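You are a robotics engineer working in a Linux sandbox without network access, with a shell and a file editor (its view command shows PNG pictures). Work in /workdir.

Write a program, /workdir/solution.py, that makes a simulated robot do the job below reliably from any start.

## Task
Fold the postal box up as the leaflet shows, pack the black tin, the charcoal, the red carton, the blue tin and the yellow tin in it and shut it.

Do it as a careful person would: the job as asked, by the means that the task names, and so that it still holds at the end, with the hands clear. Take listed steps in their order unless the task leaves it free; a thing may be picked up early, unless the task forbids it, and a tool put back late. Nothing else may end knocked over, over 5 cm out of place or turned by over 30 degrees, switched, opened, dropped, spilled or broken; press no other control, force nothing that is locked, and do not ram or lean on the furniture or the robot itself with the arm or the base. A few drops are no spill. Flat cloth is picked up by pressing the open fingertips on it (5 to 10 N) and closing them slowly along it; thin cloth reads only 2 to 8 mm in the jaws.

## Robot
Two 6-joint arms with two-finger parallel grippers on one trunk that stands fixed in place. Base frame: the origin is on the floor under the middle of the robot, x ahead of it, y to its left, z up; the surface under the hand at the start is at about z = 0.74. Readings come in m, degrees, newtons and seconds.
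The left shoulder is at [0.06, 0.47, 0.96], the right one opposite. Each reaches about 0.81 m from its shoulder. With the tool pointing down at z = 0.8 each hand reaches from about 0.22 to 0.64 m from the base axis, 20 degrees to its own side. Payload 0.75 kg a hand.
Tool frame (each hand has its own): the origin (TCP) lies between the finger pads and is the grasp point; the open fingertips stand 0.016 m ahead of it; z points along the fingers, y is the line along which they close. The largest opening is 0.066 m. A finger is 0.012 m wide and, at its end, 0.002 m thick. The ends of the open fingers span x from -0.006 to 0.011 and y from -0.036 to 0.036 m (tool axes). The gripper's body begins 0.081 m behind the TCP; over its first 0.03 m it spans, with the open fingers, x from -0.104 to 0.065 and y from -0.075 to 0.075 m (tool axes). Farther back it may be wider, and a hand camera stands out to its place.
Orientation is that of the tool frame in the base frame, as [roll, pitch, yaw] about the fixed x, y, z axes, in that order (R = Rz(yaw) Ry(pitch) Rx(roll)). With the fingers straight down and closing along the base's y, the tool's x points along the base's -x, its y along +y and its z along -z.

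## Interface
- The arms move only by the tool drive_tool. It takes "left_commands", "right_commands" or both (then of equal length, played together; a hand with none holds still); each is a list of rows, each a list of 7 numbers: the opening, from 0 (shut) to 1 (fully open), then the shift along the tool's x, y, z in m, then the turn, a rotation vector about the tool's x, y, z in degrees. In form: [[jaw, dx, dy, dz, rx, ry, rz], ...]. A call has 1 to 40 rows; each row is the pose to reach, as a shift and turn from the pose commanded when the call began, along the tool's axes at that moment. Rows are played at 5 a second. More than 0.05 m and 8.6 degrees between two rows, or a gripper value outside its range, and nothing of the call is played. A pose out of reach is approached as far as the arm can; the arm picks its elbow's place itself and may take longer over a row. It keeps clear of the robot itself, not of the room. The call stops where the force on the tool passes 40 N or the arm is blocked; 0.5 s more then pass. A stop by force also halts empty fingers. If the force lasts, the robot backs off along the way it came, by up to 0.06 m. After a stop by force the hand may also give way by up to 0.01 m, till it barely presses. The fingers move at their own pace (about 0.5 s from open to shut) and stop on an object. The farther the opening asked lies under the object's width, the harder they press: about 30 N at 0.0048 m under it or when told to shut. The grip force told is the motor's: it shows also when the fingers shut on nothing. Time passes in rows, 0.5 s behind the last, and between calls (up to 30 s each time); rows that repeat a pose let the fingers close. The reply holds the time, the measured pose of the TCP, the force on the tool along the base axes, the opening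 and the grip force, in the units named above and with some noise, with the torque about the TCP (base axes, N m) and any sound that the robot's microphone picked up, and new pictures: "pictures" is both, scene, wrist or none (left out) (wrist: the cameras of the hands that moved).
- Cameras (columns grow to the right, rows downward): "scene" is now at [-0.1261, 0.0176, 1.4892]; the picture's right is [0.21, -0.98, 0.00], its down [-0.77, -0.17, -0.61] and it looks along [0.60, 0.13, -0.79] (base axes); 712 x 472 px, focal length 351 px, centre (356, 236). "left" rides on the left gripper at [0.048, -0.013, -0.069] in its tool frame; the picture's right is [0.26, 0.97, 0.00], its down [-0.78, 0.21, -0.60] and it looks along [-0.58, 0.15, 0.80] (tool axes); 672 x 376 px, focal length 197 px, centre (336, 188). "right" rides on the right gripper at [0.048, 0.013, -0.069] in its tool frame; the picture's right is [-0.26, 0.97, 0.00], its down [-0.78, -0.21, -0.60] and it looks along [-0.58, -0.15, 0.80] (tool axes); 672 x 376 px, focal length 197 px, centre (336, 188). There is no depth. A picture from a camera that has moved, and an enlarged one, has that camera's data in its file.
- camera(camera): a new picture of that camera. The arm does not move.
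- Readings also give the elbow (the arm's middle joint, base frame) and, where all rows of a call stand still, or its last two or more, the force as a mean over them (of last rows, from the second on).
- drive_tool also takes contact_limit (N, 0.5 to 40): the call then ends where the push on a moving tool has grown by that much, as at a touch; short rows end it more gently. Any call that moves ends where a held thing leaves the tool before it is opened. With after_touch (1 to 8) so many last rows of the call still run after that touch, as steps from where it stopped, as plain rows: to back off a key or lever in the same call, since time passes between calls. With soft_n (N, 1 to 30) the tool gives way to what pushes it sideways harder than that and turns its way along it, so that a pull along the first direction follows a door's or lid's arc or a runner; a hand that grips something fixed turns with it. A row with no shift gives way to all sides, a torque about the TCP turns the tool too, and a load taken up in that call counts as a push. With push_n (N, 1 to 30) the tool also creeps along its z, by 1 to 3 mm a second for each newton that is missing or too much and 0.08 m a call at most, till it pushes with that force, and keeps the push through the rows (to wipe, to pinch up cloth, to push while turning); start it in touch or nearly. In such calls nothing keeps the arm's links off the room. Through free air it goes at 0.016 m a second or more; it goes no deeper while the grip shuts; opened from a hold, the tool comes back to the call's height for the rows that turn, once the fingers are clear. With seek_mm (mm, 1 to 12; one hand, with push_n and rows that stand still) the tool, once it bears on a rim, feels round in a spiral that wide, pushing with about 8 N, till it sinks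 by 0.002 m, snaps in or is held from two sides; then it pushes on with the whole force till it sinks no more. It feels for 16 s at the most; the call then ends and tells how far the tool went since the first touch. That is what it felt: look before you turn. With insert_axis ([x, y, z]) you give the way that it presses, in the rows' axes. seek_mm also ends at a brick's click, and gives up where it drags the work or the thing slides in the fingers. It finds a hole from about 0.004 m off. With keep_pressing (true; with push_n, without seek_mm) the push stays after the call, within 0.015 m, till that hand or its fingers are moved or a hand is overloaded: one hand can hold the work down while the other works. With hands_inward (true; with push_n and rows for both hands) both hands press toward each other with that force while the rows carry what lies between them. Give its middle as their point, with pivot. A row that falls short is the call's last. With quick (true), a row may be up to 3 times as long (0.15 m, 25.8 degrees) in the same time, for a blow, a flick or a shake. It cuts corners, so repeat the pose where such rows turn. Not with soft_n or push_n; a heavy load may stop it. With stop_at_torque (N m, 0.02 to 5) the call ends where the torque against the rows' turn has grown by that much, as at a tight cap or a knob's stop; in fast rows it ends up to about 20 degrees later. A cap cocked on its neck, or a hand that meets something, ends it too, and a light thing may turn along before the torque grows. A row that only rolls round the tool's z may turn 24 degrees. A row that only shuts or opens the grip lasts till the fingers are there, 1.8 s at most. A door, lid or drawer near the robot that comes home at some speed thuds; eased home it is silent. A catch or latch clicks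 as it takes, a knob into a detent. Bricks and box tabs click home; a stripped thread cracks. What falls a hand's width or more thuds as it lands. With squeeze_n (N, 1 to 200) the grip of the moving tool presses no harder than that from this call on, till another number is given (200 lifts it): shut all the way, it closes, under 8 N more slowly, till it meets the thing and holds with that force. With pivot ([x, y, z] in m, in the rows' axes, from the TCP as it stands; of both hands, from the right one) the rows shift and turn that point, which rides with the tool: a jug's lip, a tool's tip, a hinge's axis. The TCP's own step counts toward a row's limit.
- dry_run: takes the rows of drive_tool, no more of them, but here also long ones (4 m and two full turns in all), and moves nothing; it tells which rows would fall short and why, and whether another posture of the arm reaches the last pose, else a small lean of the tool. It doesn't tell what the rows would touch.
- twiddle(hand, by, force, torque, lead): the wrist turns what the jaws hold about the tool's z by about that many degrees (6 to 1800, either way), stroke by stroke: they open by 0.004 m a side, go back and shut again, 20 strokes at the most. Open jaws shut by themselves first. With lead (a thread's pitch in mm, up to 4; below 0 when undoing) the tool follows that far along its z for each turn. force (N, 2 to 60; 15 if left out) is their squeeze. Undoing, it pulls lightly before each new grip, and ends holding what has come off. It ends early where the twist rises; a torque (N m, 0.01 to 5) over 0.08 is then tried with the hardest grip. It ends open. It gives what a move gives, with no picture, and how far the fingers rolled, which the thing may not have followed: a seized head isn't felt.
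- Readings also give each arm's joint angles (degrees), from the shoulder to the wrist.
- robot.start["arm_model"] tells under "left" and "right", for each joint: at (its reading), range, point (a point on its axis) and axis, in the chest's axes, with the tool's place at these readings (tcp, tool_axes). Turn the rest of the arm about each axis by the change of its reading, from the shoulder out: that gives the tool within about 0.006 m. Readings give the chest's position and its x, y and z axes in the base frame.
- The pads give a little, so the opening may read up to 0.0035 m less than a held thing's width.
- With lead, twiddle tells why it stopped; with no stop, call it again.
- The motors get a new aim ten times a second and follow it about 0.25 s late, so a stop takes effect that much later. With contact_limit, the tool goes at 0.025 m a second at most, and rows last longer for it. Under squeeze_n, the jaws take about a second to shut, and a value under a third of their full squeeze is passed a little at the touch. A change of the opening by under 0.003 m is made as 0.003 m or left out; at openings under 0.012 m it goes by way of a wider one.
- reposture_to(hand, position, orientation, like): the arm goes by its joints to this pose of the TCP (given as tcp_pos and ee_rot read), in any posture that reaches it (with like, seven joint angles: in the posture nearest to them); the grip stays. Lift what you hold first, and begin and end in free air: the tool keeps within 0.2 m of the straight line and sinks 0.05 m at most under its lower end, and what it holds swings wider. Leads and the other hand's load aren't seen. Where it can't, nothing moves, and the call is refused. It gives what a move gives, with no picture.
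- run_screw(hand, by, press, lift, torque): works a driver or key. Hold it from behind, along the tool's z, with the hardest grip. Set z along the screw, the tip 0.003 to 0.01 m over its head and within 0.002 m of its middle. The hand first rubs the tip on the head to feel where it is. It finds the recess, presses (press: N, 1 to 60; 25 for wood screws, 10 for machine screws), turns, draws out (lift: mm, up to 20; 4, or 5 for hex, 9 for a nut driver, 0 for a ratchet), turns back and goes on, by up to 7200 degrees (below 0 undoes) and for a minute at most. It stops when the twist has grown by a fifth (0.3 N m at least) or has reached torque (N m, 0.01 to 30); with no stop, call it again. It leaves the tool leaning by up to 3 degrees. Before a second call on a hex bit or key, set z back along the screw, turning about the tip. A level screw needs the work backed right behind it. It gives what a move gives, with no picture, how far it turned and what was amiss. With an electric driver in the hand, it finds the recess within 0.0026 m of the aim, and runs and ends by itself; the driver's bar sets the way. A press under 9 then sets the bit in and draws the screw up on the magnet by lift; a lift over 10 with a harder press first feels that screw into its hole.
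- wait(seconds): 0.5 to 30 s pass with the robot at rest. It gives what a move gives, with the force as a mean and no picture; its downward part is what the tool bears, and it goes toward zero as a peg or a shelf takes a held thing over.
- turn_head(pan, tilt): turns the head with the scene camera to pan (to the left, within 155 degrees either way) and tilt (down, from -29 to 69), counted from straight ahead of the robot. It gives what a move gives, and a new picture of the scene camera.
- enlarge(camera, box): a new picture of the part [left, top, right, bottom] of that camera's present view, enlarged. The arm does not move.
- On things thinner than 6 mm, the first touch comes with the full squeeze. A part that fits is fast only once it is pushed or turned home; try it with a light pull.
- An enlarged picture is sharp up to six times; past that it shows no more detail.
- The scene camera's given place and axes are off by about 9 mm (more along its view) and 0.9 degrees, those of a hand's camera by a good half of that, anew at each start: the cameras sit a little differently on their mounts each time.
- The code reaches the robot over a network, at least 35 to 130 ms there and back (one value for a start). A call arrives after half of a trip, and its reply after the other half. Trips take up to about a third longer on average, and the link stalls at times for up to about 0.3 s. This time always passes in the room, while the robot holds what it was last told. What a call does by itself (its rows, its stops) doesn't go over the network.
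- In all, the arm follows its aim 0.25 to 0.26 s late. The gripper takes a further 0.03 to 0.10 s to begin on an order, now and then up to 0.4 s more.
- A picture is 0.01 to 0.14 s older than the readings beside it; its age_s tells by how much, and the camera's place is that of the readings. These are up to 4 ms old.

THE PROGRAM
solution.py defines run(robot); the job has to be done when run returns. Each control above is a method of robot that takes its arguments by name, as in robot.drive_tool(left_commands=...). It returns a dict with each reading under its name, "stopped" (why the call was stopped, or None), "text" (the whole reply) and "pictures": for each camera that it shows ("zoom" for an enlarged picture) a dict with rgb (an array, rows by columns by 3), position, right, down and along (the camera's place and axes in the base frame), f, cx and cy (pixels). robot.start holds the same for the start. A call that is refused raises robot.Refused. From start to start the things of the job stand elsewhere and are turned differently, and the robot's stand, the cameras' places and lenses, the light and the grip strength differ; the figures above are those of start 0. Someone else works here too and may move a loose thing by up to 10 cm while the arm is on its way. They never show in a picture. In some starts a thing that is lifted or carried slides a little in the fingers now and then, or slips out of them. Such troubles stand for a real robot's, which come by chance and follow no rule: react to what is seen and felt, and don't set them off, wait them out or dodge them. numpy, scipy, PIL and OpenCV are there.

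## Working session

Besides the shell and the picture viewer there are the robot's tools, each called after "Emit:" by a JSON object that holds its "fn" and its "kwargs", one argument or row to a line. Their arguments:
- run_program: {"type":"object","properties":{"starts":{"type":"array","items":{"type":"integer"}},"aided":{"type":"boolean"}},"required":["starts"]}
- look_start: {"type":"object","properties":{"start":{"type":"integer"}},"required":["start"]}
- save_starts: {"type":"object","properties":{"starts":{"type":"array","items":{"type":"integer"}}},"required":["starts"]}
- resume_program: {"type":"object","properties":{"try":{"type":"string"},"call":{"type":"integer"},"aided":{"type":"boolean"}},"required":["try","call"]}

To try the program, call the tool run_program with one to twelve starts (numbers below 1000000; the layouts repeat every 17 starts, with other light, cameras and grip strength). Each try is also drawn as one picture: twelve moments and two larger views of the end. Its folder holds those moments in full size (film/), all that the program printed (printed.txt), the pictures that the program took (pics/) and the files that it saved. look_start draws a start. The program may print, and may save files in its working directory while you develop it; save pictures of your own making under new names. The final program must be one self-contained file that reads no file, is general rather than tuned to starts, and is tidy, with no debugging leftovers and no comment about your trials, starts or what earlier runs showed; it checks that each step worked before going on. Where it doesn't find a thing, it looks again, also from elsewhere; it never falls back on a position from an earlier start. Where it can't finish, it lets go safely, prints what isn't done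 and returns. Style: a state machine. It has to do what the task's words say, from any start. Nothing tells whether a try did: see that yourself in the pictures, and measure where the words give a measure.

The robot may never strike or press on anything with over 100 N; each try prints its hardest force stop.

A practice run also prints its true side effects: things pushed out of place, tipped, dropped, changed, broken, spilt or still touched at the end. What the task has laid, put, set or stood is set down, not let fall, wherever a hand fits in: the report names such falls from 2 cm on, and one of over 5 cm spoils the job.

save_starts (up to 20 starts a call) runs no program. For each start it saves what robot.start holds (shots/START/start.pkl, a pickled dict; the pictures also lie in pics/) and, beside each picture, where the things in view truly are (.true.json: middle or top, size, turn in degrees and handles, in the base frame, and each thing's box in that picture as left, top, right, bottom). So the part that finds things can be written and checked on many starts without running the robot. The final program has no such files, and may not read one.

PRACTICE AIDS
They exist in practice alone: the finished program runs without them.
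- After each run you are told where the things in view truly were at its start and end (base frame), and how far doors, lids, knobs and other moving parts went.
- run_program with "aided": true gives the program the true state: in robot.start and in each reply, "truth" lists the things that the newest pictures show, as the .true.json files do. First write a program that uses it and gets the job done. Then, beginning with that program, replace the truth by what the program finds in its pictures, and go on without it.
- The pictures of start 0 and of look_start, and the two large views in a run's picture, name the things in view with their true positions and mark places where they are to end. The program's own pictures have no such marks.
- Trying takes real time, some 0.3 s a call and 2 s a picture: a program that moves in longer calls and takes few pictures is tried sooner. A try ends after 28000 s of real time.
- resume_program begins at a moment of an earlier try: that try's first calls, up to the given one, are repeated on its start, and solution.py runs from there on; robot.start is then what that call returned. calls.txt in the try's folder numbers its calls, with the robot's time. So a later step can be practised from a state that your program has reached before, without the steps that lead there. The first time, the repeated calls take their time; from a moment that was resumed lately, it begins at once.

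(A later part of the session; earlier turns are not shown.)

```bash
cd /workdir; cat src/a_geom.py src/b_arm.py
```

```text
import copy
import itertools
import math
import re
from collections import namedtuple

import cv2
import numpy as np
from scipy.spatial.distance import cdist
from scipy.spatial.transform import Rotation

# ---------------------------------------------------------------- geometry

X, Y, Z = np.eye(3)


def sin(a):
    return np.sin(np.radians(a))


def cos(a):
    return np.cos(np.radians(a))


def unit(v):
    v = np.asarray(v, float)
    return v / np.linalg.norm(v)


def turn(axis, angle):
    """Rotation matrix about a unit axis; all angles are in degrees."""
    x, y, z = axis
    k = np.array([[0, -z, y], [z, 0, -x], [-y, x, 0]], float)
    a = math.radians(angle)
    return np.eye(3) + math.sin(a) * k + (1 - math.cos(a)) * k @ k


def from_rotvec(v):
    return Rotation.from_rotvec(np.asarray(v, float), degrees=True).as_matrix()


def to_rotvec(R):
    return Rotation.from_matrix(R).as_rotvec(degrees=True)


def wrap(a):
    return (a + 180) % 360 - 180


def steps(a, b, size):
    """Values from a (left out) to b that lie at most size apart."""
    return np.linspace(a, b, max(1, math.ceil(abs(b - a) / size)) + 1)[1:]


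# -------------------------------------------------------------- kinematics

SHOULDER = {'left': np.array([0.06, 0.47, 0.96]), 'right': np.array([0.06, -0.47, 0.96])}
MIRROR = {'left': -1, 'right': 1}
UPPER_ARM, FOREARM, HAND = np.array([0.0595, 0, 0.3]), 0.3, 0.1998
JOINT_RANGE = np.array([[-172, 172], [-100, 68.5], [35, 174], [-172, 172], [-102, 123], [-170, 170]], float)
JOINT_STIFFNESS = np.array([150, 260, 220, 30, 128, 15.0])
OPEN = 0.066
TIP = np.array([0.0025, 0, 0.0155])
HAND_CORNERS = np.array([(x, y, z) for x, w in ((-0.104, 0.025), (0.0, 0.075), (0.065, 0.015))
                         for y in (-w, w) for z in (-0.081, -0.111)])
HAND_POINTS = np.vstack([HAND_CORNERS, [(0.055, y, -0.06) for y in (-0.02, 0.02)],
                         [(x, y, z) for x in (-0.04, 0.04) for y in (-0.04, 0.04) for z in (-0.16, -0.22)],
                         [(x * f, side * (0.035 + 0.035 * f), 0.016 - 0.09 * f)
                          for f in (0, 0.33, 0.67, 1) for x in (-0.03, 0.03) for side in (-1, 0, 1)]])
PARKING = {'left': (0.28, 0.45, 0.95), 'right': (0.28, -0.58, 0.95)}
PLATE_EDGE, PLATE_TOP, TABLE = 0.186, 0.853, 0.74
APART = 0.04
NOBODY = np.full((1, 3), 9.0)


def forward(hand, q):
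    m = MIRROR[hand]
    R = turn(Z, m * q[0]) @ turn(Y, q[1])
    elbow = SHOULDER[hand] + R @ UPPER_ARM
    R = R @ turn(Y, q[2])
    wrist = elbow + R[:, 2] * FOREARM
    R = R @ turn(Z, m * q[3]) @ turn(Y, q[4]) @ turn(Z, m * q[5])
    return wrist + R[:, 2] * HAND, R


def inverse(hand, p, R, near=None):
    m = MIRROR[hand]
    w = p - R[:, 2] * HAND - SHOULDER[hand]
    upper = np.linalg.norm(UPPER_ARM)
    bend = math.degrees(math.atan2(UPPER_ARM[0], UPPER_ARM[2]))
    el = math.acos(np.clip((w @ w - upper ** 2 - FOREARM ** 2) / (2 * upper * FOREARM), -1, 1))
    lean = math.atan2(math.hypot(w[0], w[1]), w[2]) - math.atan2(FOREARM * math.sin(el), upper + FOREARM * math.cos(el))
    q1, q2, q3 = math.degrees(math.atan2(w[1], w[0])), math.degrees(lean) - bend, math.degrees(el) + bend
    M = (turn(Z, q1) @ turn(Y, q2 + q3)).T @ R
    q4, q5, q6 = np.degrees([math.atan2(M[1, 2], M[0, 2]), math.acos(np.clip(M[2, 2], -1, 1)),
                             math.atan2(M[2, 1], -M[2, 0])])
    q = np.array([m * q1, q2, q3, m * q4, q5, m * q6])
    if near is None:
        return q
    flipped = np.array([*q[:3], wrap(q[3] + 180), -q5, wrap(q[5] + 180)])
    return min(q, flipped, key=lambda c: np.abs(c - near).sum())


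def jacobian(hand, q):
    p, R = forward(hand, q)
    J = np.zeros((6, 6))
    for k in range(6):
        p1, R1 = forward(hand, q + 0.01 * np.eye(6)[k])
        J[:3, k] = (p1 - p) / math.radians(0.01)
        D = R1 @ R.T
        J[3:, k] = np.array([D[2, 1], D[0, 2], D[1, 0]]) / math.radians(0.01)
    return J


def joint_lag(hand, q):
    """Sag of the joints and half the width of their friction band, in degrees."""
    p, R = forward(hand, q)
    r = np.hypot(*(p - 0.7 * HAND * R[:, 2] - SHOULDER[hand])[:2])
    return (np.array([-0.02, 0.03 + 2.85 * r, 0.3, 0, 0, 0]),
            np.array([0.13, 0.78 + 0.95 * r, 0.35, 0.25, 0.33, 0.2]))


# -------------------------------------------------------------------- arms

class Setback(Exception):
    """A step went wrong; the hands have to get clear and the step be tried again."""


# A waypoint: tool position and axes, opening to ask for, and the wrench the tool is to exert.
Way = namedtuple('Way', 'p R opening wrench')
NO_WRENCH = np.zeros(6)
FLIPS = np.eye(3), turn(Z, 180)


def tool_axes(across, lean=0.0, pitch=0.0):
    """Fingers down and closing along `across`; the tips lean that way and pitch to its left."""
    y = unit(across)
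    R = np.column_stack([np.cross(y, -Z), y, -Z])
    return turn(np.cross(y, Z), lean) @ turn(y, pitch) @ R


def tip_way(point, R, opening, finger=0, force=None, ask=None):
    """Waypoint with the tip of one finger (-1 or 1 along the tool's y; 0: between them) at a point."""
    offset = R @ (TIP + Y * finger * opening / 2)
    wrench = NO_WRENCH if force is None else np.r_[force, np.cross(offset, force)]
    return Way(np.asarray(point, float) - offset, R, opening if ask is None else ask, wrench)


def outward(hand, p):
    return unit((p - SHOULDER[hand]) * (1, 1, 0))


def camera_axes(picture):
    return np.column_stack([picture['right'], picture['down'], picture['along']])


def shifted(way, d):
    return way._replace(p=way.p + d)


class Arm:
    """One arm. Its soft joints trail their aim, so each aim is led by the expected lag.

    Waypoints are true poses; `errors` holds how the arm and its camera differ from their readings.
    They are given for a tool whose y axis may point either way along the closing line;
    `flip` tells which of the two the wrist really takes.
    """

    # Joint offsets (6), shift (3) and tilt (2) of the shoulder, stretch of the links, turn (3) and shift (3) of the camera.
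    ERROR_SPREAD = np.array([0.6, 1, 1, 2, 3, 2, *[0.008] * 3, 0.4, 0.4, 0.012, *[0.4] * 3, *[0.006] * 3])

    def __init__(self, rig, hand):
        self.rig, self.hand = rig, hand
        self.errors = np.zeros(len(self.ERROR_SPREAD))
        self.flip = np.eye(3)
        self.aim = self.read()
        self.load = np.zeros(6)
        self.way = Way(*self.aim, self.opening, NO_WRENCH)

    def reading(self, name):
        return self.rig.readings[self.hand + '_' + name]

    def read(self):
        return (np.array(self.reading('tcp_pos')),
                Rotation.from_euler('xyz', self.reading('ee_rot'), degrees=True).as_matrix())

    @property
    def other(self):
        return self.rig.left if self is self.rig.right else self.rig.right

    @property
    def opening(self):
        return self.reading('width')

    @property
    def joints(self):
        return inverse(self.hand, *self.read(), np.delete(self.reading('joint angles'), 2))

    def pose_at(self, q, errors=None):
        """Where the tool truly is when the joints read q."""
        e = self.errors if errors is None else errors
        p, R = forward(self.hand, q + e[:6])
        shoulder, tilt = SHOULDER[self.hand], turn(X, e[9]) @ turn(Y, e[10])
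        wrist = shoulder + e[6:9] + tilt @ (p - R[:, 2] * HAND - shoulder) * (1 + e[11])
        return wrist + tilt @ R[:, 2] * HAND, tilt @ R

    def joints_for(self, way, near=None, flip=None):
        """What the joints read when the tool is truly at the waypoint."""
        e, R = self.errors, way.R @ (self.flip if flip is None else flip)
        shoulder, tilt = SHOULDER[self.hand], turn(X, e[9]) @ turn(Y, e[10])
        wrist = way.p + way.R @ TIP - R @ (TIP + Z * HAND)
        wrist, R = shoulder + tilt.T @ (wrist - shoulder - e[6:9]) / (1 + e[11]), tilt.T @ R
        return inverse(self.hand, wrist + R[:, 2] * HAND, R, near) - e[:6]

    @property
    def here(self):
        """The measured pose as a waypoint."""
        p, R = self.pose_at(self.joints)
        return Way(p + R @ TIP - R @ self.flip @ TIP, R @ self.flip, self.way.opening, NO_WRENCH)

    def tip(self, finger=0):
        p, R = self.here[:2]
        return p + R @ (TIP + Y * finger * self.opening / 2)

    def camera_pose(self, q, picture, errors=None):
        """The true place and axes of the hand's camera for a picture that was taken at q."""
        e = self.errors if errors is None else errors
        (p0, R0), (p, R) = forward(self.hand, q), self.pose_at(q, e)
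        return (p + R @ (R0.T @ (picture['position'] - p0) + e[15:18]),
                R @ turn(X, e[12]) @ turn(Y, e[13]) @ turn(Z, e[14]) @ R0.T @ camera_axes(picture))

    def load_of(self, q, way):
        """How far the joints have to be aimed beyond q for the tool to exert the waypoint's wrench."""
        if not way.wrench.any():
            return np.zeros(6)
        return np.degrees(jacobian(self.hand, q).T @ way.wrench / JOINT_STIFFNESS)

    def strain(self, ways, flip, beside=None):
        """How near the waypoints come to the arm's limits, the robot's plate, the table and the other arm.

        Over 0 is too near. `beside` holds the other arm's body if that will not stay where it is now.
        """
        worst, q = -1e3, None
        beside = self.other.body(self.other.joints) if beside is None else beside
        for way in ways:
            last, q = q, self.joints_for(way, q, flip)
            jump = 0 if last is None else np.abs(q - last)[[3, 5]].max()
            aim = q + self.load_of(q, way)
            p, R = forward(self.hand, q)
            x, _, z = (p + HAND_CORNERS @ R.T).T
            corners = way.p + HAND_CORNERS @ (way.R @ flip).T
            crowding = max(np.minimum(PLATE_EDGE - x, PLATE_TOP - z).max(), TABLE + 0.004 - corners[:, 2].min(),
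                           corners[:, 0].max() - self.rig.far_limit, APART - cdist(self.body(q), beside).min())
            worst = max(worst, (JOINT_RANGE[:, 0] - aim).max(), (aim - JOINT_RANGE[:, 1]).max(), jump - 200,
                        crowding * 1000)
            if worst > 0:
                break
        return worst

    def best_flip(self, ways, camera=None, beside=None):
        """The way round of the wrist for these waypoints; camera is the side for the hand's camera."""
        def cost(flip):
            side = 0 if camera is None else -25 * np.sign((ways[0].R @ flip)[:, 0] @ camera)
            roll = max(abs(self.joints_for(w, None, flip)[5]) for w in ways)
            return 1000 * (self.strain(ways, flip, beside) > 0) + 4 * side + roll
        return min(FLIPS, key=cost)

    def can(self, ways, beside=None):
        return any(self.strain(ways, flip, beside) <= 0 for flip in FLIPS)

    def first_that_fits(self, ways_for, options, beside=None):
        """The first of the options whose waypoints lie within the arm's reach."""
        for option in options:
            if self.can(ways_for(option), beside):
                return option
        raise Setback(f'out of the {self.hand} arm\'s reach')

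    def body_along(self, ways, flip):
        return np.vstack([self.body(self.joints_for(way, None, flip)) for way in ways])

    def body(self, q):
        """Points on the hand and the forearm."""
        p, R = self.pose_at(q)
        m = MIRROR[self.hand]
        elbow = SHOULDER[self.hand] + turn(Z, m * q[0]) @ turn(Y, q[1]) @ UPPER_ARM
        return np.vstack([p + HAND_POINTS @ R.T, np.linspace(p - HAND * R[:, 2], elbow, 8)])

    def clearance(self, q0, q1):
        """The least room that the hand has on the joints' straight way between two postures."""
        swept = np.vstack([self.body(q) for q in np.linspace(q0, q1, 14)])
        return min(self.rig.room(swept).min(), cdist(swept, self.other.body(self.other.joints)).min() - APART)

    def route(self, q0, q1):
        """Postures that lead from one to another, by way of higher ones where that gives more room."""
        def raised(q, h):
            p, R = self.pose_at(q)
            return self.joints_for(Way(p + h * (Z - 0.3 * outward(self.hand, p)), R, 0, NO_WRENCH), q, np.eye(3))

        def room(route):
            within = all(((JOINT_RANGE[:, 0] < q) & (q < JOINT_RANGE[:, 1])).all() for q in route[:-1])
            return min(0.02, *(self.clearance(a, b) for a, b in zip([q0] + route, route))) if within else -1

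        routes = [[q1]] + [r for h in (0.06, 0.12, 0.18) for r in
                           ([raised(q0, h), q1], [raised(q1, h), q1], [raised(q0, h), raised(q1, h), q1])]
        enough = min(0.02, self.clearance(q0, q0), self.clearance(q1, q1)) - 0.002
        return next((r for r in routes if room(r) >= enough), None) or max(routes, key=room)

    def reposture(self, q, halvings=3):
        p, R = forward(self.hand, q)
        try:
            self.rig.call('reposture_to', hand=self.hand, position=p.tolist(), like=np.insert(q, 2, 0).tolist(),
                          orientation=Rotation.from_matrix(R).as_euler('xyz', degrees=True).tolist())
            self.aim = p, R
        except Setback:
            if not halvings:
                raise
            self.reposture((self.joints + q) / 2, halvings - 1)
            self.reposture(q, halvings - 1)

    def jump(self, way, then=(), camera=None, flip=None):
        """Go by the joints to a waypoint in free air, in a posture that suits the waypoints after it."""
        flip = self.best_flip([way, *then], camera) if flip is None else flip
        if self.strain([way, *then], flip) > 0:
            raise Setback(f'out of the {self.hand} arm\'s reach')
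        for q in self.route(self.joints, self.joints_for(way, None, flip)):
            self.reposture(q)
        self.flip, self.load = flip, np.zeros(6)
        self.way = way._replace(opening=self.way.opening, wrench=NO_WRENCH)

    def park(self):
        """Go to where the arm hides nothing from the head's camera."""
        way = tip_way(PARKING[self.hand], tool_axes(Y), OPEN)
        if np.linalg.norm(self.way.p - way.p) > 0.01:
            self.jump(way)

    def path(self, ways, step=0.03, twist=6.5):
        """The waypoints with more put between them, one for each row."""
        out, a = [], self.way
        for b in ways:
            v = to_rotvec(a.R.T @ b.R)
            n = max(1, math.ceil(max(np.linalg.norm(b.p - a.p) / step, np.linalg.norm(v) / twist)))
            for k in range(1, n + 1):
                t = k / n
                out.append(Way(a.p + t * (b.p - a.p), a.R @ from_rotvec(t * v),
                               a.opening + t * (b.opening - a.opening), a.wrench + t * (b.wrench - a.wrench)))
            a = b
        return out

    def lead(self, path):
        """The aims that make the arm follow a path."""
        q = self.joints
        aim = inverse(self.hand, *self.aim, q) - self.load
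        aims = []
        for way in path:
            goal = self.joints_for(way, q)
            sag, play = joint_lag(self.hand, goal)
            moving = np.clip(np.abs(goal - q) / 0.12, 0, 1)
            resting = np.clip(aim, goal - sag - play, goal - sag + play)
            aim = moving * (goal - sag + play * np.sign(goal - q)) + (1 - moving) * resting
            q = np.where(moving >= 1, goal, q)
            self.load = self.load_of(goal, way)
            aims.append((*forward(self.hand, aim + self.load), way.opening))
        self.way = path[-1]
        return aims

    def move(self, *ways, step=0.03, twist=6.5, **options):
        return self.rig.follow({self: self.path(ways, step, twist)}, **options)

    def shift(self, d, **options):
        return self.move(shifted(self.way, d), **options)

    def grip(self, opening, rows=3, **options):
        return self.move(*[self.way._replace(opening=opening)] * rows, **options)

    def land(self, finger=0, depth=0.03):
        """Lower the hand till a fingertip bears on something; returns where that tip is."""
        for _ in range(math.ceil(depth / 0.005)):
            before = self.tip(finger)[2]
            self.shift(-0.005 * Z, step=0.0025)
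            if self.here.p[2] - self.way.p[2] > 0.003 and before - self.tip(finger)[2] < 0.0025:
                self.way = self.here
                return self.tip(finger)
        raise Setback('felt nothing under the finger')

    def press(self, force, finger=0):
        """Bear on the work with the fingertip where it stands."""
        way = tip_way(self.tip(finger), self.here.R, self.opening, finger, force, self.way.opening)
        self.move(way._replace(wrench=way.wrench / 2), way)


class Rig:
    """The robot with its two arms and its latest readings."""

    def __init__(self, robot):
        self.robot, self.readings = robot, robot.start
        self.left, self.right = Arm(self, 'left'), Arm(self, 'right')
        self.box, self.far_limit = None, 0.6

    def call(self, name, **arguments):
        try:
            reply = getattr(self.robot, name)(**arguments)
        except self.robot.Refused as refusal:
            raise Setback(f'{name} was refused: {refusal}')
        if 'left_tcp_pos' in reply:
            self.readings = reply
        self.note(name, reply)
        return reply

    def room(self, points):
        """How far each point is from the box, the things on the table and what stands behind them."""
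        gap = np.minimum(points[:, 2] - TABLE - 0.03, np.maximum(self.far_limit - points[:, 0], points[:, 2] - 1.05))
        return gap if self.box is None else np.minimum(gap, self.box.distance(points))

    def note(self, name, reply):
        pass

    def rows_for(self, paths):
        """The arms' aims for their paths, equal in number and no farther apart than rows may be."""
        n = max(len(path) for path in paths.values())
        aims = {arm: [arm.aim] + arm.lead(path + path[-1:] * (n - len(path))) for arm, path in paths.items()}
        rows = {arm: [] for arm in paths}
        for k in range(n):
            moves = {arm: (a[k + 1][0] - a[k][0], to_rotvec(a[k][1].T @ a[k + 1][1])) for arm, a in aims.items()}
            parts = max(1, *(math.ceil(max(np.linalg.norm(d) / 0.049, np.linalg.norm(v) / 8.4))
                             for d, v in moves.values()))
            for arm, (d, v) in moves.items():
                p, R = aims[arm][k][:2]
                rows[arm] += [(p + d * i / parts, R @ from_rotvec(v * i / parts), aims[arm][k + 1][2])
                              for i in range(1, parts + 1)]
        return rows

    def follow(self, paths, carrying=False, **options):
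        """Play the arms' paths together. Card that comes and goes between the fingers does not end them."""
        rows, reply = self.rows_for(paths), None
        while any(rows.values()):
            commands = {}
            for arm, ahead in rows.items():
                p0, R0 = arm.aim
                commands[arm.hand + '_commands'] = [
                    [float(np.clip(w / OPEN, 0, 1)), *(R0.T @ (p - p0)).tolist(), *to_rotvec(R0.T @ R).tolist()]
                    for p, R, w in ahead[:40]]
            reply = self.call('drive_tool', **commands, **options)
            stop, played = reply['stopped'] or '', 40
            if stop and (carrying or 'left the tool' not in stop) or 'out of reach' in reply['text']:
                raise Setback(stop or 'a hand fell short of its path')
            if stop:
                played = int(re.search(r'row (\d+)', stop)[1])
            for arm, ahead in rows.items():
                arm.aim = ahead[:played][-1][:2]
                if stop:
                    arm.reposture(inverse(arm.hand, *arm.aim, arm.joints), 0)
            rows = {arm: ahead[played:] for arm, ahead in rows.items()}
        return reply
```

```bash
cd /workdir; cat src/c_model.py src/d_see.py src/e_sight.py
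```

```text
# ------------------------------------------------------- the box as a model
# The blank's frame: origin under the middle of its floor, x toward the near side, y toward the lid.

CARD = 0.003
HALF_X, HALF_Y, WALL = 0.0965, 0.0815, 0.0467
EAR_Y, LID_X, LID_Y, FLAP_Y, TOP_Y, INNER_Y = 0.078, 0.092, 0.1294, 0.281, -0.1296, -0.1362
TABS = 0.032, 0.073
NEAR, FAR, FRONT, BACK = 1, -1, -1, 1


class Panel:
    """A convex piece of the blank. Its outline begins and ends on the crease that it hangs on."""

    def __init__(self, parent, outline):
        self.parent = parent
        self.outline = np.column_stack([outline, np.zeros(len(outline))])
        middle = self.outline.mean(axis=0)
        self.sides = list(zip(self.outline, np.roll(self.outline, -1, axis=0)))
        normals = [unit(np.cross(b - a, Z)) for a, b in self.sides]
        self.normals = np.array([n * np.sign(n @ (a - middle)) for n, a in zip(normals, self.outline)])
        self.pivot, self.axis = self.outline[0], np.cross(Z, self.normals[-1])

    def beyond(self, points):
        """How far each point lies outside the outline; below 0 inside."""
        return (points @ self.normals.T - (self.outline * self.normals).sum(axis=1)).max(axis=1)


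def make_panels():
    def both(*half):
        return [*half, *[(-x, y) for x, y in reversed(half)]]

    panels = {
        'floor': Panel(None, both((HALF_X, -HALF_Y), (HALF_X, HALF_Y))),
        'front': Panel('floor', both((0.0962, -HALF_Y), (0.0962, TOP_Y))),
        'top': Panel('front', both((0.0925, TOP_Y), (0.0925, INNER_Y))),
        'inner': Panel('top', both((0.0923, INNER_Y), (0.0898, -0.1803))),
        'back': Panel('floor', both((0.0955, HALF_Y), (0.0955, LID_Y))),
        'lid': Panel('back', both((LID_X, LID_Y), (LID_X, FLAP_Y))),
        'flap': Panel('lid', both((0.0868, FLAP_Y), (0.0753, 0.3208))),
    }
    for s in (NEAR, FAR):
        def half(*points):
            return [(s * x, y) for x, y in points]
        rim = HALF_X + WALL
        panels['side', s] = Panel('floor', half((HALF_X, -EAR_Y), (rim, -EAR_Y), (rim, EAR_Y), (HALF_X, EAR_Y)))
        for t, end in ((FRONT, 0.1366), (BACK, 0.1326)):
            panels['ear', s, t] = Panel(('side', s), half(
                (0.0988, t * EAR_Y), (0.0988, t * end), (0.1312, t * end), (0.1413, t * (end - 0.0196)),
                (0.1413, t * EAR_Y)))
        panels['wing', s] = Panel('lid', half(
            (LID_X, 0.135), (0.0995, 0.1365), (0.1065, 0.1415), (0.1149, 0.150), (0.123, 0.1625), (0.1312, 0.1785),
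            (0.1312, 0.2592), (LID_X, 0.2744)))
    return panels


PANELS = make_panels()


def make_rims(spacing=0.005):
    """Points along each panel's outline: place, outward normal, and the crease it lies on, if any."""
    rims = {}
    for name, panel in PANELS.items():
        rim = []
        for k, ((a, b), normal) in enumerate(zip(panel.sides, panel.normals)):
            crease = name if k == len(panel.sides) - 1 and panel.parent else None
            for other, child in PANELS.items():
                if child.parent == name and child.normals[-1] @ normal < -0.999:
                    crease = other
            n = max(1, round(np.linalg.norm(b - a) / spacing))
            rim += [(a + (b - a) * (i + 0.5) / n, normal, crease) for i in range(n)]
        rims[name] = [r for r in rim if not (name == 'inner' and TABS[0] < abs(r[0][0]) < TABS[1] and r[2] is None)]
    for s in (NEAR, FAR):
        for x in s * np.arange(TABS[0] + 0.006, TABS[1] - 0.005, spacing):
            rims['floor'] += [(np.array([x, -0.0766, 0]), Y, None), (np.array([x, -0.0722, 0]), -Y, None)]
    return {name: (np.array([r[0] for r in rim]), np.array([r[1] for r in rim]), [r[2] for r in rim])
            for name, rim in rims.items()}


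RIMS = make_rims()


class Box:
    """Where the blank lies and how far each of its creases is folded."""

    def __init__(self, values):
        self.values = {**dict.fromkeys(PANELS, 0.0), 'z': TABLE, 'roll': 0.0, 'pitch': 0.0, **values}
        v = self.values
        self.centre = np.array([v['x'], v['y'], v['z']])
        self.R = turn(Z, v['yaw']) @ turn(Y, v['pitch']) @ turn(X, v['roll'])
        self.x, self.y = self.R[:, 0], self.R[:, 1]
        self.frames = {}

    def __getitem__(self, name):
        return self.values[name]

    def __call__(self, x, y, z=0.0):
        return self.centre + self.R @ (x, y, z)

    def but(self, values):
        return Box({**self.values, **values})

    def frame(self, name):
        """Turn and shift that take a panel's middle plane from the flat blank to the room."""
        if name not in self.frames:
            panel = PANELS[name]
            if panel.parent is None:
                self.frames[name] = self.R, self(0, 0, CARD / 2)
            else:
                R, p = self.frame(panel.parent)
                fold = turn(panel.axis, self[name])
                self.frames[name] = R @ fold, p + R @ (panel.pivot - fold @ panel.pivot)
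        return self.frames[name]

    def on(self, name, x, y, z=0.0):
        """Where a point of the flat blank is now."""
        R, p = self.frame(name)
        return p + R @ (x, y, z)

    def place(self, name, points):
        R, p = self.frame(name)
        return points @ R.T + p

    def distance(self, points, names=PANELS):
        """Roughly how far each point is from the nearest of these panels."""
        gaps = []
        for name in names:
            panel, (R, p) = PANELS[name], self.frame(name)
            local = (points - p) @ R
            gaps.append(np.hypot(np.maximum(panel.beyond(local), 0), local[:, 2]))
        return np.min(gaps, axis=0) - CARD / 2

    def hides(self, points, eye, skip):
        """Which of the points lie behind a panel as seen from the eye."""
        hidden = np.zeros(len(points), bool)
        for name, panel in PANELS.items():
            if name != skip:
                R, p = self.frame(name)
                local, e = (points - p) @ R, (eye - p) @ R
                through = (local[:, 2] * e[2] < 0) & (np.abs(local[:, 2]) > 0.001)
                if through.any():
                    q = local[through]
                    hidden[through] |= panel.beyond(q + (e - q) * (q[:, 2] / (q[:, 2] - e[2]))[:, None]) < 0.002
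        return hidden

    def edges(self, eye, names=PANELS):
        """The points on the panels' outlines that are in view, on the face turned to the eye."""
        found = {}
        for name in names:
            points, normals, creases = RIMS[name]
            R, p = self.frame(name)
            points = points + Z * CARD / 2 * np.sign((eye - p) @ R[:, 2])
            keep = np.array([c is None or abs(self[c]) > 40 for c in creases])
            keep &= ~self.hides(self.place(name, points), eye, name)
            if keep.any():
                found[name] = points[keep], normals[keep]
        return found

# ------------------------------------------------------------------- seeing

class View:
    """A picture with its camera. R holds the picture's right, its down and the way it looks."""

    def __init__(self, picture, eye=None, R=None):
        self.eye = np.array(picture['position'], float) if eye is None else eye
        self.R = camera_axes(picture) if R is None else R
        self.f, self.middle = picture['f'], np.array([picture['cx'], picture['cy']]) - 0.5
        self.rgb = np.asarray(picture['rgb'], np.float32)
        self.smooth = cv2.GaussianBlur(self.rgb, (0, 0), 0.7)
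        r, g, b = cv2.split(self.smooth + 6)
        warm = (r > 1.3 * b) & (r > 1.08 * g) & (r < 1.55 * g) & (g > 1.12 * b)
        self.bright = np.percentile(g[warm], 75) if warm.any() else 150.0
        dark = (r < 0.3 * self.bright).astype(np.uint8)
        robot = cv2.dilate(cv2.morphologyEx(dark, cv2.MORPH_OPEN, np.ones((7, 7), np.uint8)), np.ones((5, 5), np.uint8))
        self.card = (warm & (robot == 0)).astype(np.float32)
        self.clear = 1 - robot.astype(np.float32)

    def seen_from(self, eye, R):
        view = copy.copy(self)
        view.eye, view.R = eye, R
        return view

    def project(self, points):
        d = (points - self.eye) @ self.R
        return self.middle + self.f * d[..., :2] / np.maximum(d[..., 2:], 0.01)

    def on_level(self, pixels, z):
        """Where the rays through these pixels meet a level plane."""
        d = (np.asarray(pixels, float) - self.middle) / self.f
        d = np.concatenate([d, np.ones_like(d[..., :1])], axis=-1) @ self.R.T
        return self.eye + d * (z - self.eye[2]) / d[..., 2:]

    def sample(self, image, pixels):
        u, v = np.moveaxis(pixels.astype(np.float32), -1, 0)
        return cv2.remap(image, u, v, cv2.INTER_LINEAR)

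    def edge_profiles(self, box, edges, reach):
        """For each outline point: its pixel, the normal there, and how much the colour steps along that normal."""
        points = np.vstack([box.place(name, p) for name, (p, n) in edges.items()])
        normals = np.vstack([n @ box.frame(name)[0].T for name, (p, n) in edges.items()])
        tangents = np.vstack([np.cross(n, Z) @ box.frame(name)[0].T for name, (p, n) in edges.items()])
        uv = self.project(points)
        along = self.project(points + 0.0012 * tangents) - uv
        across = along[:, ::-1] * (1, -1) / (np.linalg.norm(along, axis=1, keepdims=True) + 1e-9)
        across *= np.sign(((self.project(points + 0.001 * normals) - uv) * across).sum(axis=1, keepdims=True) + 1e-9)
        line = uv[:, None] + across[:, None] * np.arange(-reach - 3, reach + 4)[:, None]
        colour = sum(self.sample(self.smooth, line + k * along[:, None]) for k in (-1, 0, 1)) / 3
        change = colour[:, 4:-2] - colour[:, 2:-4]
        step = np.hypot(0.6 * change[..., 1], 1.2 * (change[..., 0] - 1.2 * change[..., 2])) / self.bright
        inside = self.sample(self.card, line)[:, :-6] * self.sample(self.clear, line)[:, 6:]
        in_picture = ((line > 1) & (line < np.array(self.rgb.shape[1::-1]) - 2)).all(axis=2)
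        return uv, across, step * inside * in_picture[:, :-6] * in_picture[:, 6:]

    def match(self, box, edges, reach):
        """The nearest strong edge to each outline point: its pixel, its normal and how far to trust it."""
        uv, across, step = self.edge_profiles(box, edges, reach + 1)
        offsets = np.arange(-reach - 1, reach + 2)
        peak = (step >= np.roll(step, 1, axis=1)) & (step >= np.roll(step, -1, axis=1))
        k = (np.sqrt(step) * peak * np.exp(-(offsets / (1.3 * reach)) ** 2))[:, 1:-1].argmax(axis=1) + 1
        a, b, c = (step[np.arange(len(k)), k + i] for i in (-1, 0, 1))
        found = offsets[k] + np.clip((c - a) / (2 * (2 * b - a - c) + 1e-6), -0.5, 0.5)
        return uv + across * found[:, None], across, np.clip((b - 0.04) / 0.08, 0, 1)

    def agreement(self, box, names=PANELS):
        """The share of the outline that lies on an edge, of the part that the robot doesn't hide."""
        edges = box.edges(self.eye, names)
        if not edges:
            return 0.0
        uv, _, step = self.edge_profiles(box, edges, 1)
        return np.clip((step.max(axis=1) - 0.04) / 0.08, 0, 1).sum() / (self.sample(self.clear, uv[None]).sum() + 5)

    def outline(self, box, edges):
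        return self.project(np.vstack([box.place(name, p) for name, (p, n) in edges.items()]))


def align(scene_for, x, spread, reaches):
    """Fit parameters so that outlines fall on the pictures' edges.

    scene_for(x) gives the box and the views; spread is how far each parameter may stray.
    Returns the parameters and the share of the outline that lies on an edge.
    """
    x0, x, spread = np.array(x, float), np.array(x, float), np.array(spread, float)
    share = 0.0
    for reach in reaches:
        box, views = scene_for(x)
        edges = [box.edges(view.eye) for view in views]
        target, across, trust = (np.concatenate(m) for m in
                                 zip(*(view.match(box, e, reach) for view, e in zip(views, edges))))

        def misses(x):
            box, views = scene_for(x)
            return ((np.vstack([view.outline(box, e) for view, e in zip(views, edges)]) - target) * across).sum(axis=1)

        r = misses(x)
        J = np.column_stack([(misses(x + 0.01 * spread * d) - r) / 0.01 for d in np.eye(len(x))])
        d = np.zeros(len(x))
        for scale in np.maximum(reach * np.array([0.6, 0.4, 0.25, 0.2, 0.15]), 0.6):
            w = trust / (1 + ((r + J @ d) / scale) ** 2) ** 2 / (3 * scale) ** 2
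            d = np.linalg.solve(J.T @ (w[:, None] * J) + np.eye(len(x)), -J.T @ (w * r) - (x - x0) / spread)
        x = x + d * spread
        share = (trust * (np.abs(r + J @ d) < 1.2)).mean()
    return x, share


GRID = 0.004
GRID_X, GRID_Y = np.arange(0.10, 0.85, GRID), np.arange(-0.80, 0.50, GRID)


def plan_of(view, image, z=TABLE):
    """An image of the view as seen from straight above; rows run along x, columns along y."""
    x, y = np.meshgrid(GRID_X, GRID_Y, indexing='ij')
    return view.sample(image, view.project(np.stack([x, y, np.full_like(x, z)], axis=-1)))


def shadow(box, eye, corner, shape):
    """Mask of the table's cells that the box hides from the eye, in a grid that begins at this corner."""
    mask = np.zeros(shape, np.uint8)
    for name, panel in PANELS.items():
        rays = box.place(name, panel.outline) - eye
        cells = ((eye + rays * (TABLE - eye[2]) / rays[:, 2:])[:, :2] - corner) / GRID
        cv2.fillConvexPoly(mask, np.round(cells[:, ::-1] * 16).astype(np.int32), 1, shift=4)
    return mask


def find_box(view, box, yaws):
    """The box, folded as given, as the card-coloured patch of its shape; None if there is none."""
    half, best = 90, (0.5, None)
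    plan = cv2.copyMakeBorder(plan_of(view, view.card), *[half] * 4, cv2.BORDER_CONSTANT)
    for yaw in yaws:
        shape = shadow(box.but({'yaw': yaw}), view.eye, box.centre[:2] - half * GRID, (2 * half + 1,) * 2)
        ring = cv2.dilate(shape, np.ones((13, 13), np.uint8)) - shape
        pattern = (shape / shape.sum() - 0.6 * ring / ring.sum()).astype(np.float32)
        _, score, _, (j, i) = cv2.minMaxLoc(cv2.matchTemplate(plan, pattern, cv2.TM_CCORR))
        if score > best[0]:
            best = score, box.but({'x': GRID_X[i], 'y': GRID_Y[j], 'yaw': yaw})
    return best[1]


class Likeness:
    """Scores how well a box, drawn at half size, explains a view's outline and its sharp edges."""

    def __init__(self, view):
        self.view = view
        self.card = cv2.resize(view.card, None, fx=0.5, fy=0.5, interpolation=cv2.INTER_AREA)
        small = cv2.resize(view.smooth, None, fx=0.5, fy=0.5, interpolation=cv2.INTER_AREA)
        shade = np.clip(110 * np.log((small + 15) / view.bright) + 200, 0, 255).astype(np.uint8)
        self.edges = (cv2.Canny(shade, 55, 90, L2gradient=True) > 0) & (cv2.dilate(self.card, np.ones((3, 3))) > 0.5)
        rows, columns = np.indices(self.card.shape, np.float32)
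        self.rays = np.dstack([(2 * np.dstack([columns, rows]) + 0.5 - view.middle) / view.f, np.ones_like(rows)])

    def draw(self, box):
        """Which panel each pixel shows, counted from 1."""
        view, size = self.view, np.array(self.card.shape[::-1])
        labels, nearest = np.zeros(self.card.shape, np.uint8), np.full(self.card.shape, 9.0)
        for label, (name, panel) in enumerate(PANELS.items(), 1):
            R, p = box.frame(name)
            corners = box.place(name, np.vstack([panel.outline + Z * CARD / 2, panel.outline - Z * CARD / 2]))
            uv, depths = (view.project(corners) - 0.5) / 2, (corners - view.eye) @ view.R[:, 2]
            low, high = (np.clip(v, 0, size).astype(int) for v in (uv.min(axis=0), uv.max(axis=0) + 2))
            if (high > low).all():
                part = np.s_[low[1]:high[1], low[0]:high[0]]
                mask = np.zeros_like(labels[part])
                cv2.fillConvexPoly(mask, cv2.convexHull(np.round((uv - low) * 16).astype(np.int32)), 1, shift=4)
                depth = (p - view.eye) @ R[:, 2] / (self.rays[part] @ (view.R.T @ R[:, 2]) + 1e-9)
                depth = np.clip(depth, depths.min(), depths.max())
                shown = (mask > 0) & (depth < nearest[part])
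                labels[part][shown], nearest[part][shown] = label, depth[shown]
        return labels

    def __call__(self, box):
        labels = self.draw(box)
        borders = cv2.morphologyEx(labels, cv2.MORPH_GRADIENT, np.ones((2, 2), np.uint8)) > 0
        near = cv2.morphologyEx(labels, cv2.MORPH_GRADIENT, np.ones((4, 4), np.uint8)) > 0
        return (self.edges & near).sum() - 0.25 * borders.sum() - 0.15 * np.abs((labels > 0) - self.card).sum()


def best_angles(view, box, ranges):
    """The box with the creases named in ranges at the angles that look most like the view."""
    likeness, scores = Likeness(view), {}
    low, high = np.array(list(ranges.values()), float).T
    expected = np.clip([box[name] for name in ranges], low, high)

    def score(angles):
        key = tuple(np.round(angles, 1))
        if key not in scores:
            scores[key] = likeness(box.but(dict(zip(ranges, key)))) - 0.05 * np.abs(angles - expected).sum()
        return scores[key]

    def climb(angles):
        moves = [np.array(m) for m in itertools.product((0, -1, 1), repeat=len(angles)) if np.abs(m).sum() <= 2]
        for size in (8, 4, 4, 2, 2, 1):
            angles = max((np.clip(angles + size * m, low, high) for m in moves), key=score)
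        return angles

    count = min(30, round(150 ** (1 / len(ranges))))
    grid = sorted(itertools.product(*np.linspace(low, high, count).T), key=lambda a: -score(np.array(a)))
    return box.but(dict(zip(ranges, max((climb(np.array(a)) for a in [expected, *grid[:3]]), key=score))))


def fit_box(views, box, spreads, reaches):
    """The box with the values named in spreads fitted to the views, and the share of its outline that fits."""
    def scene_for(x):
        return box.but(dict(zip(spreads, x))), views
    x, share = align(scene_for, [box[name] for name in spreads], list(spreads.values()), reaches)
    return scene_for(x)[0], share


def fit_camera(view, box, reaches):
    """The view with its camera moved to where the box looks as it does in the picture."""
    def scene_for(x):
        return box, [view.seen_from(view.eye + x[:3], from_rotvec(x[3:]) @ view.R)]
    return scene_for(align(scene_for, np.zeros(6), [0.012] * 3 + [1] * 3, reaches)[0])[1][0]


def fit_arm(arm, shots, box, loose):
    """The arm's errors from pictures of the flat blank, as (joints, picture); loose lets the blank move too."""
    views = [View(picture) for _, picture in shots]
    n = len(arm.errors)

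    def scene_for(x):
        return (box.but(dict(zip(('x', 'y', 'yaw'), x[n:]))),
                [view.seen_from(*arm.camera_pose(q, picture, x[:n])) for view, (q, picture) in zip(views, shots)])

    start = [*np.zeros(n), box['x'], box['y'], box['yaw']]
    spread = [*arm.ERROR_SPREAD, *np.array([0.02, 0.02, 1.0]) * (1 if loose else 1e-3)]
    x, _ = align(scene_for, start, spread, (45, 35, 28, 20, 14, 10, 7, 5, 3, 2, 2))
    box, views = scene_for(x)
    return x[:n], box, [view.agreement(box) for view in views]


class Sight:
    """The head's camera, set right by the flat blank, and the tracking of the box with it."""

    def __init__(self, rig):
        self.rig, self.pose, self.whole = rig, (None, None), None

    def turn_to(self, pan, tilt):
        self.pose = None, None
        self.whole = View(self.rig.call('turn_head', pan=pan, tilt=tilt)['pictures']['scene'])

    def wide(self):
        return View(self.rig.call('camera', camera='scene')['pictures']['scene'], *self.pose)

    def close_up(self, points, margin):
        """An enlarged view that holds these points."""
        whole = self.whole if self.pose[0] is None else self.whole.seen_from(*self.pose)
        uv = whole.project(points)
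        size = np.array(whole.rgb.shape[1::-1])
        half = size * min(0.5, ((np.ptp(uv, axis=0) / 2 + margin) / size).max())
        middle = np.clip((uv.min(axis=0) + uv.max(axis=0)) / 2, half, size - half)
        reply = self.rig.call('enlarge', camera='scene', box=[int(v) for v in (*(middle - half), *(middle + half))])
        return View(reply['pictures']['zoom'], *self.pose)

    def view_of(self, *boxes):
        return self.close_up(np.vstack([box.place(name, PANELS[name].outline) for box in boxes for name in PANELS]), 14)

    def read_box(self, view, box, loose):
        """Fit the box to a view; loose gives the range of each crease that may have turned."""
        lying = {'x': 0.02, 'y': 0.02, 'yaw': 5}
        box, _ = fit_box([view], box, lying, (20, 14, 9, 6, 4, 3))
        if loose:
            box = best_angles(view, box, loose)
        folded = [name for name in PANELS if name in loose or abs(box[name]) > 3]
        return fit_box([view], box, {**lying, **dict.fromkeys(folded, 2)}, (5, 4, 3, 2, 2))[0]

    def survey(self, box, loose=None):
        """Find the box again, starting from how it is expected to be."""
        least = {name: low for name, (low, _) in (loose or {}).items()}
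        view = self.view_of(box, box.but(least))
        found = self.read_box(view, box, loose or {})
        if view.agreement(found) < 0.55:
            moved = find_box(self.wide(), box, box['yaw'] + np.arange(-60, 61, 4))
            if moved is not None:
                view = self.view_of(moved, moved.but(least))
                found = self.read_box(view, moved, loose or {})
        if view.agreement(found) < 0.45:
            raise Setback('lost sight of the box')
        self.rig.box = found
        return found

    def set_by(self, view, box):
        view = fit_camera(view, box, (30, 22, 16, 12, 8, 5, 3, 2, 2, 2))
        self.pose, self.rig.box = (view.eye, view.R), box

    def find_blank(self):
        flat = Box({'x': 0.4, 'y': -0.15, 'yaw': 0})
        for pan, tilt in ((-8, 55), (-30, 50), (15, 50)):
            self.turn_to(pan, tilt)
            box = find_box(self.whole, flat, range(0, 360, 4))
            if box is not None:
                view = self.view_of(box)
                box, _ = fit_box([view], box, {'x': 0.02, 'y': 0.02, 'yaw': 5}, (20, 14, 10, 8))
                self.set_by(view, box)
                return self.survey(box)
        raise Setback('found no flat box')

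    def calibration_ways(self, arm, box, count):
        """Varied poses from which the hand's camera looks at the blank."""
        picture = self.rig.call('camera', camera=arm.hand)['pictures'][arm.hand]
        gaze = arm.read()[1].T @ picture['along']
        dice, ways = np.random.default_rng(0), []
        span, aim = ((-0.15, 0.2), box(0, 0.03)) if arm.hand == 'right' else ((-0.36, 0.05), box(0, -0.08))
        for _ in range(20000):
            spot = box(*dice.uniform((-0.14, span[0], 0.06), (0.14, span[1], 0.13)))
            heading, side = (turn(Z, a) @ X for a in dice.uniform(0, 360, 2))
            way = tip_way(spot, turn(side, dice.uniform(0, 45)) @ tool_axes(heading), OPEN)
            ray = way.R @ gaze
            if (ray[2] < -0.6 and np.linalg.norm(spot - ray * (spot[2] + 0.06 - TABLE) / ray[2] - aim) < 0.14
                    and self.rig.room(way.p + HAND_POINTS @ way.R.T).min() > 0.03 and arm.strain([way], np.eye(3)) < -4):
                ways.append(way)
                if len(ways) == count:
                    break
        return sorted(ways, key=lambda way: arm.joints_for(way, None, np.eye(3))[5])

    def calibrate(self, arm, count):
        """Learn from the flat blank how far an arm is from its readings. The right arm also sets the head's camera."""
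        box, shots, first = self.rig.box, [], arm is self.rig.right
        for way in self.calibration_ways(arm, box, count):
            arm.jump(way, flip=np.eye(3))
            self.rig.call('wait', seconds=0.5)
            picture = self.rig.call('camera', camera=arm.hand)['pictures'][arm.hand]
            shots.append((arm.joints, picture))
        arm.park()
        view = self.view_of(box)
        if len(shots) < 6 or np.linalg.norm(self.read_box(view, box, {}).centre - box.centre) > 0.002:
            raise Setback('the box was moved while the arm was being measured')
        errors, box, agreements = fit_arm(arm, shots, box, first)
        if np.median(agreements) < 0.6:
            raise Setback(f'the {arm.hand} hand\'s pictures do not agree')
        arm.errors = errors
        if first:
            self.set_by(view, box)
```

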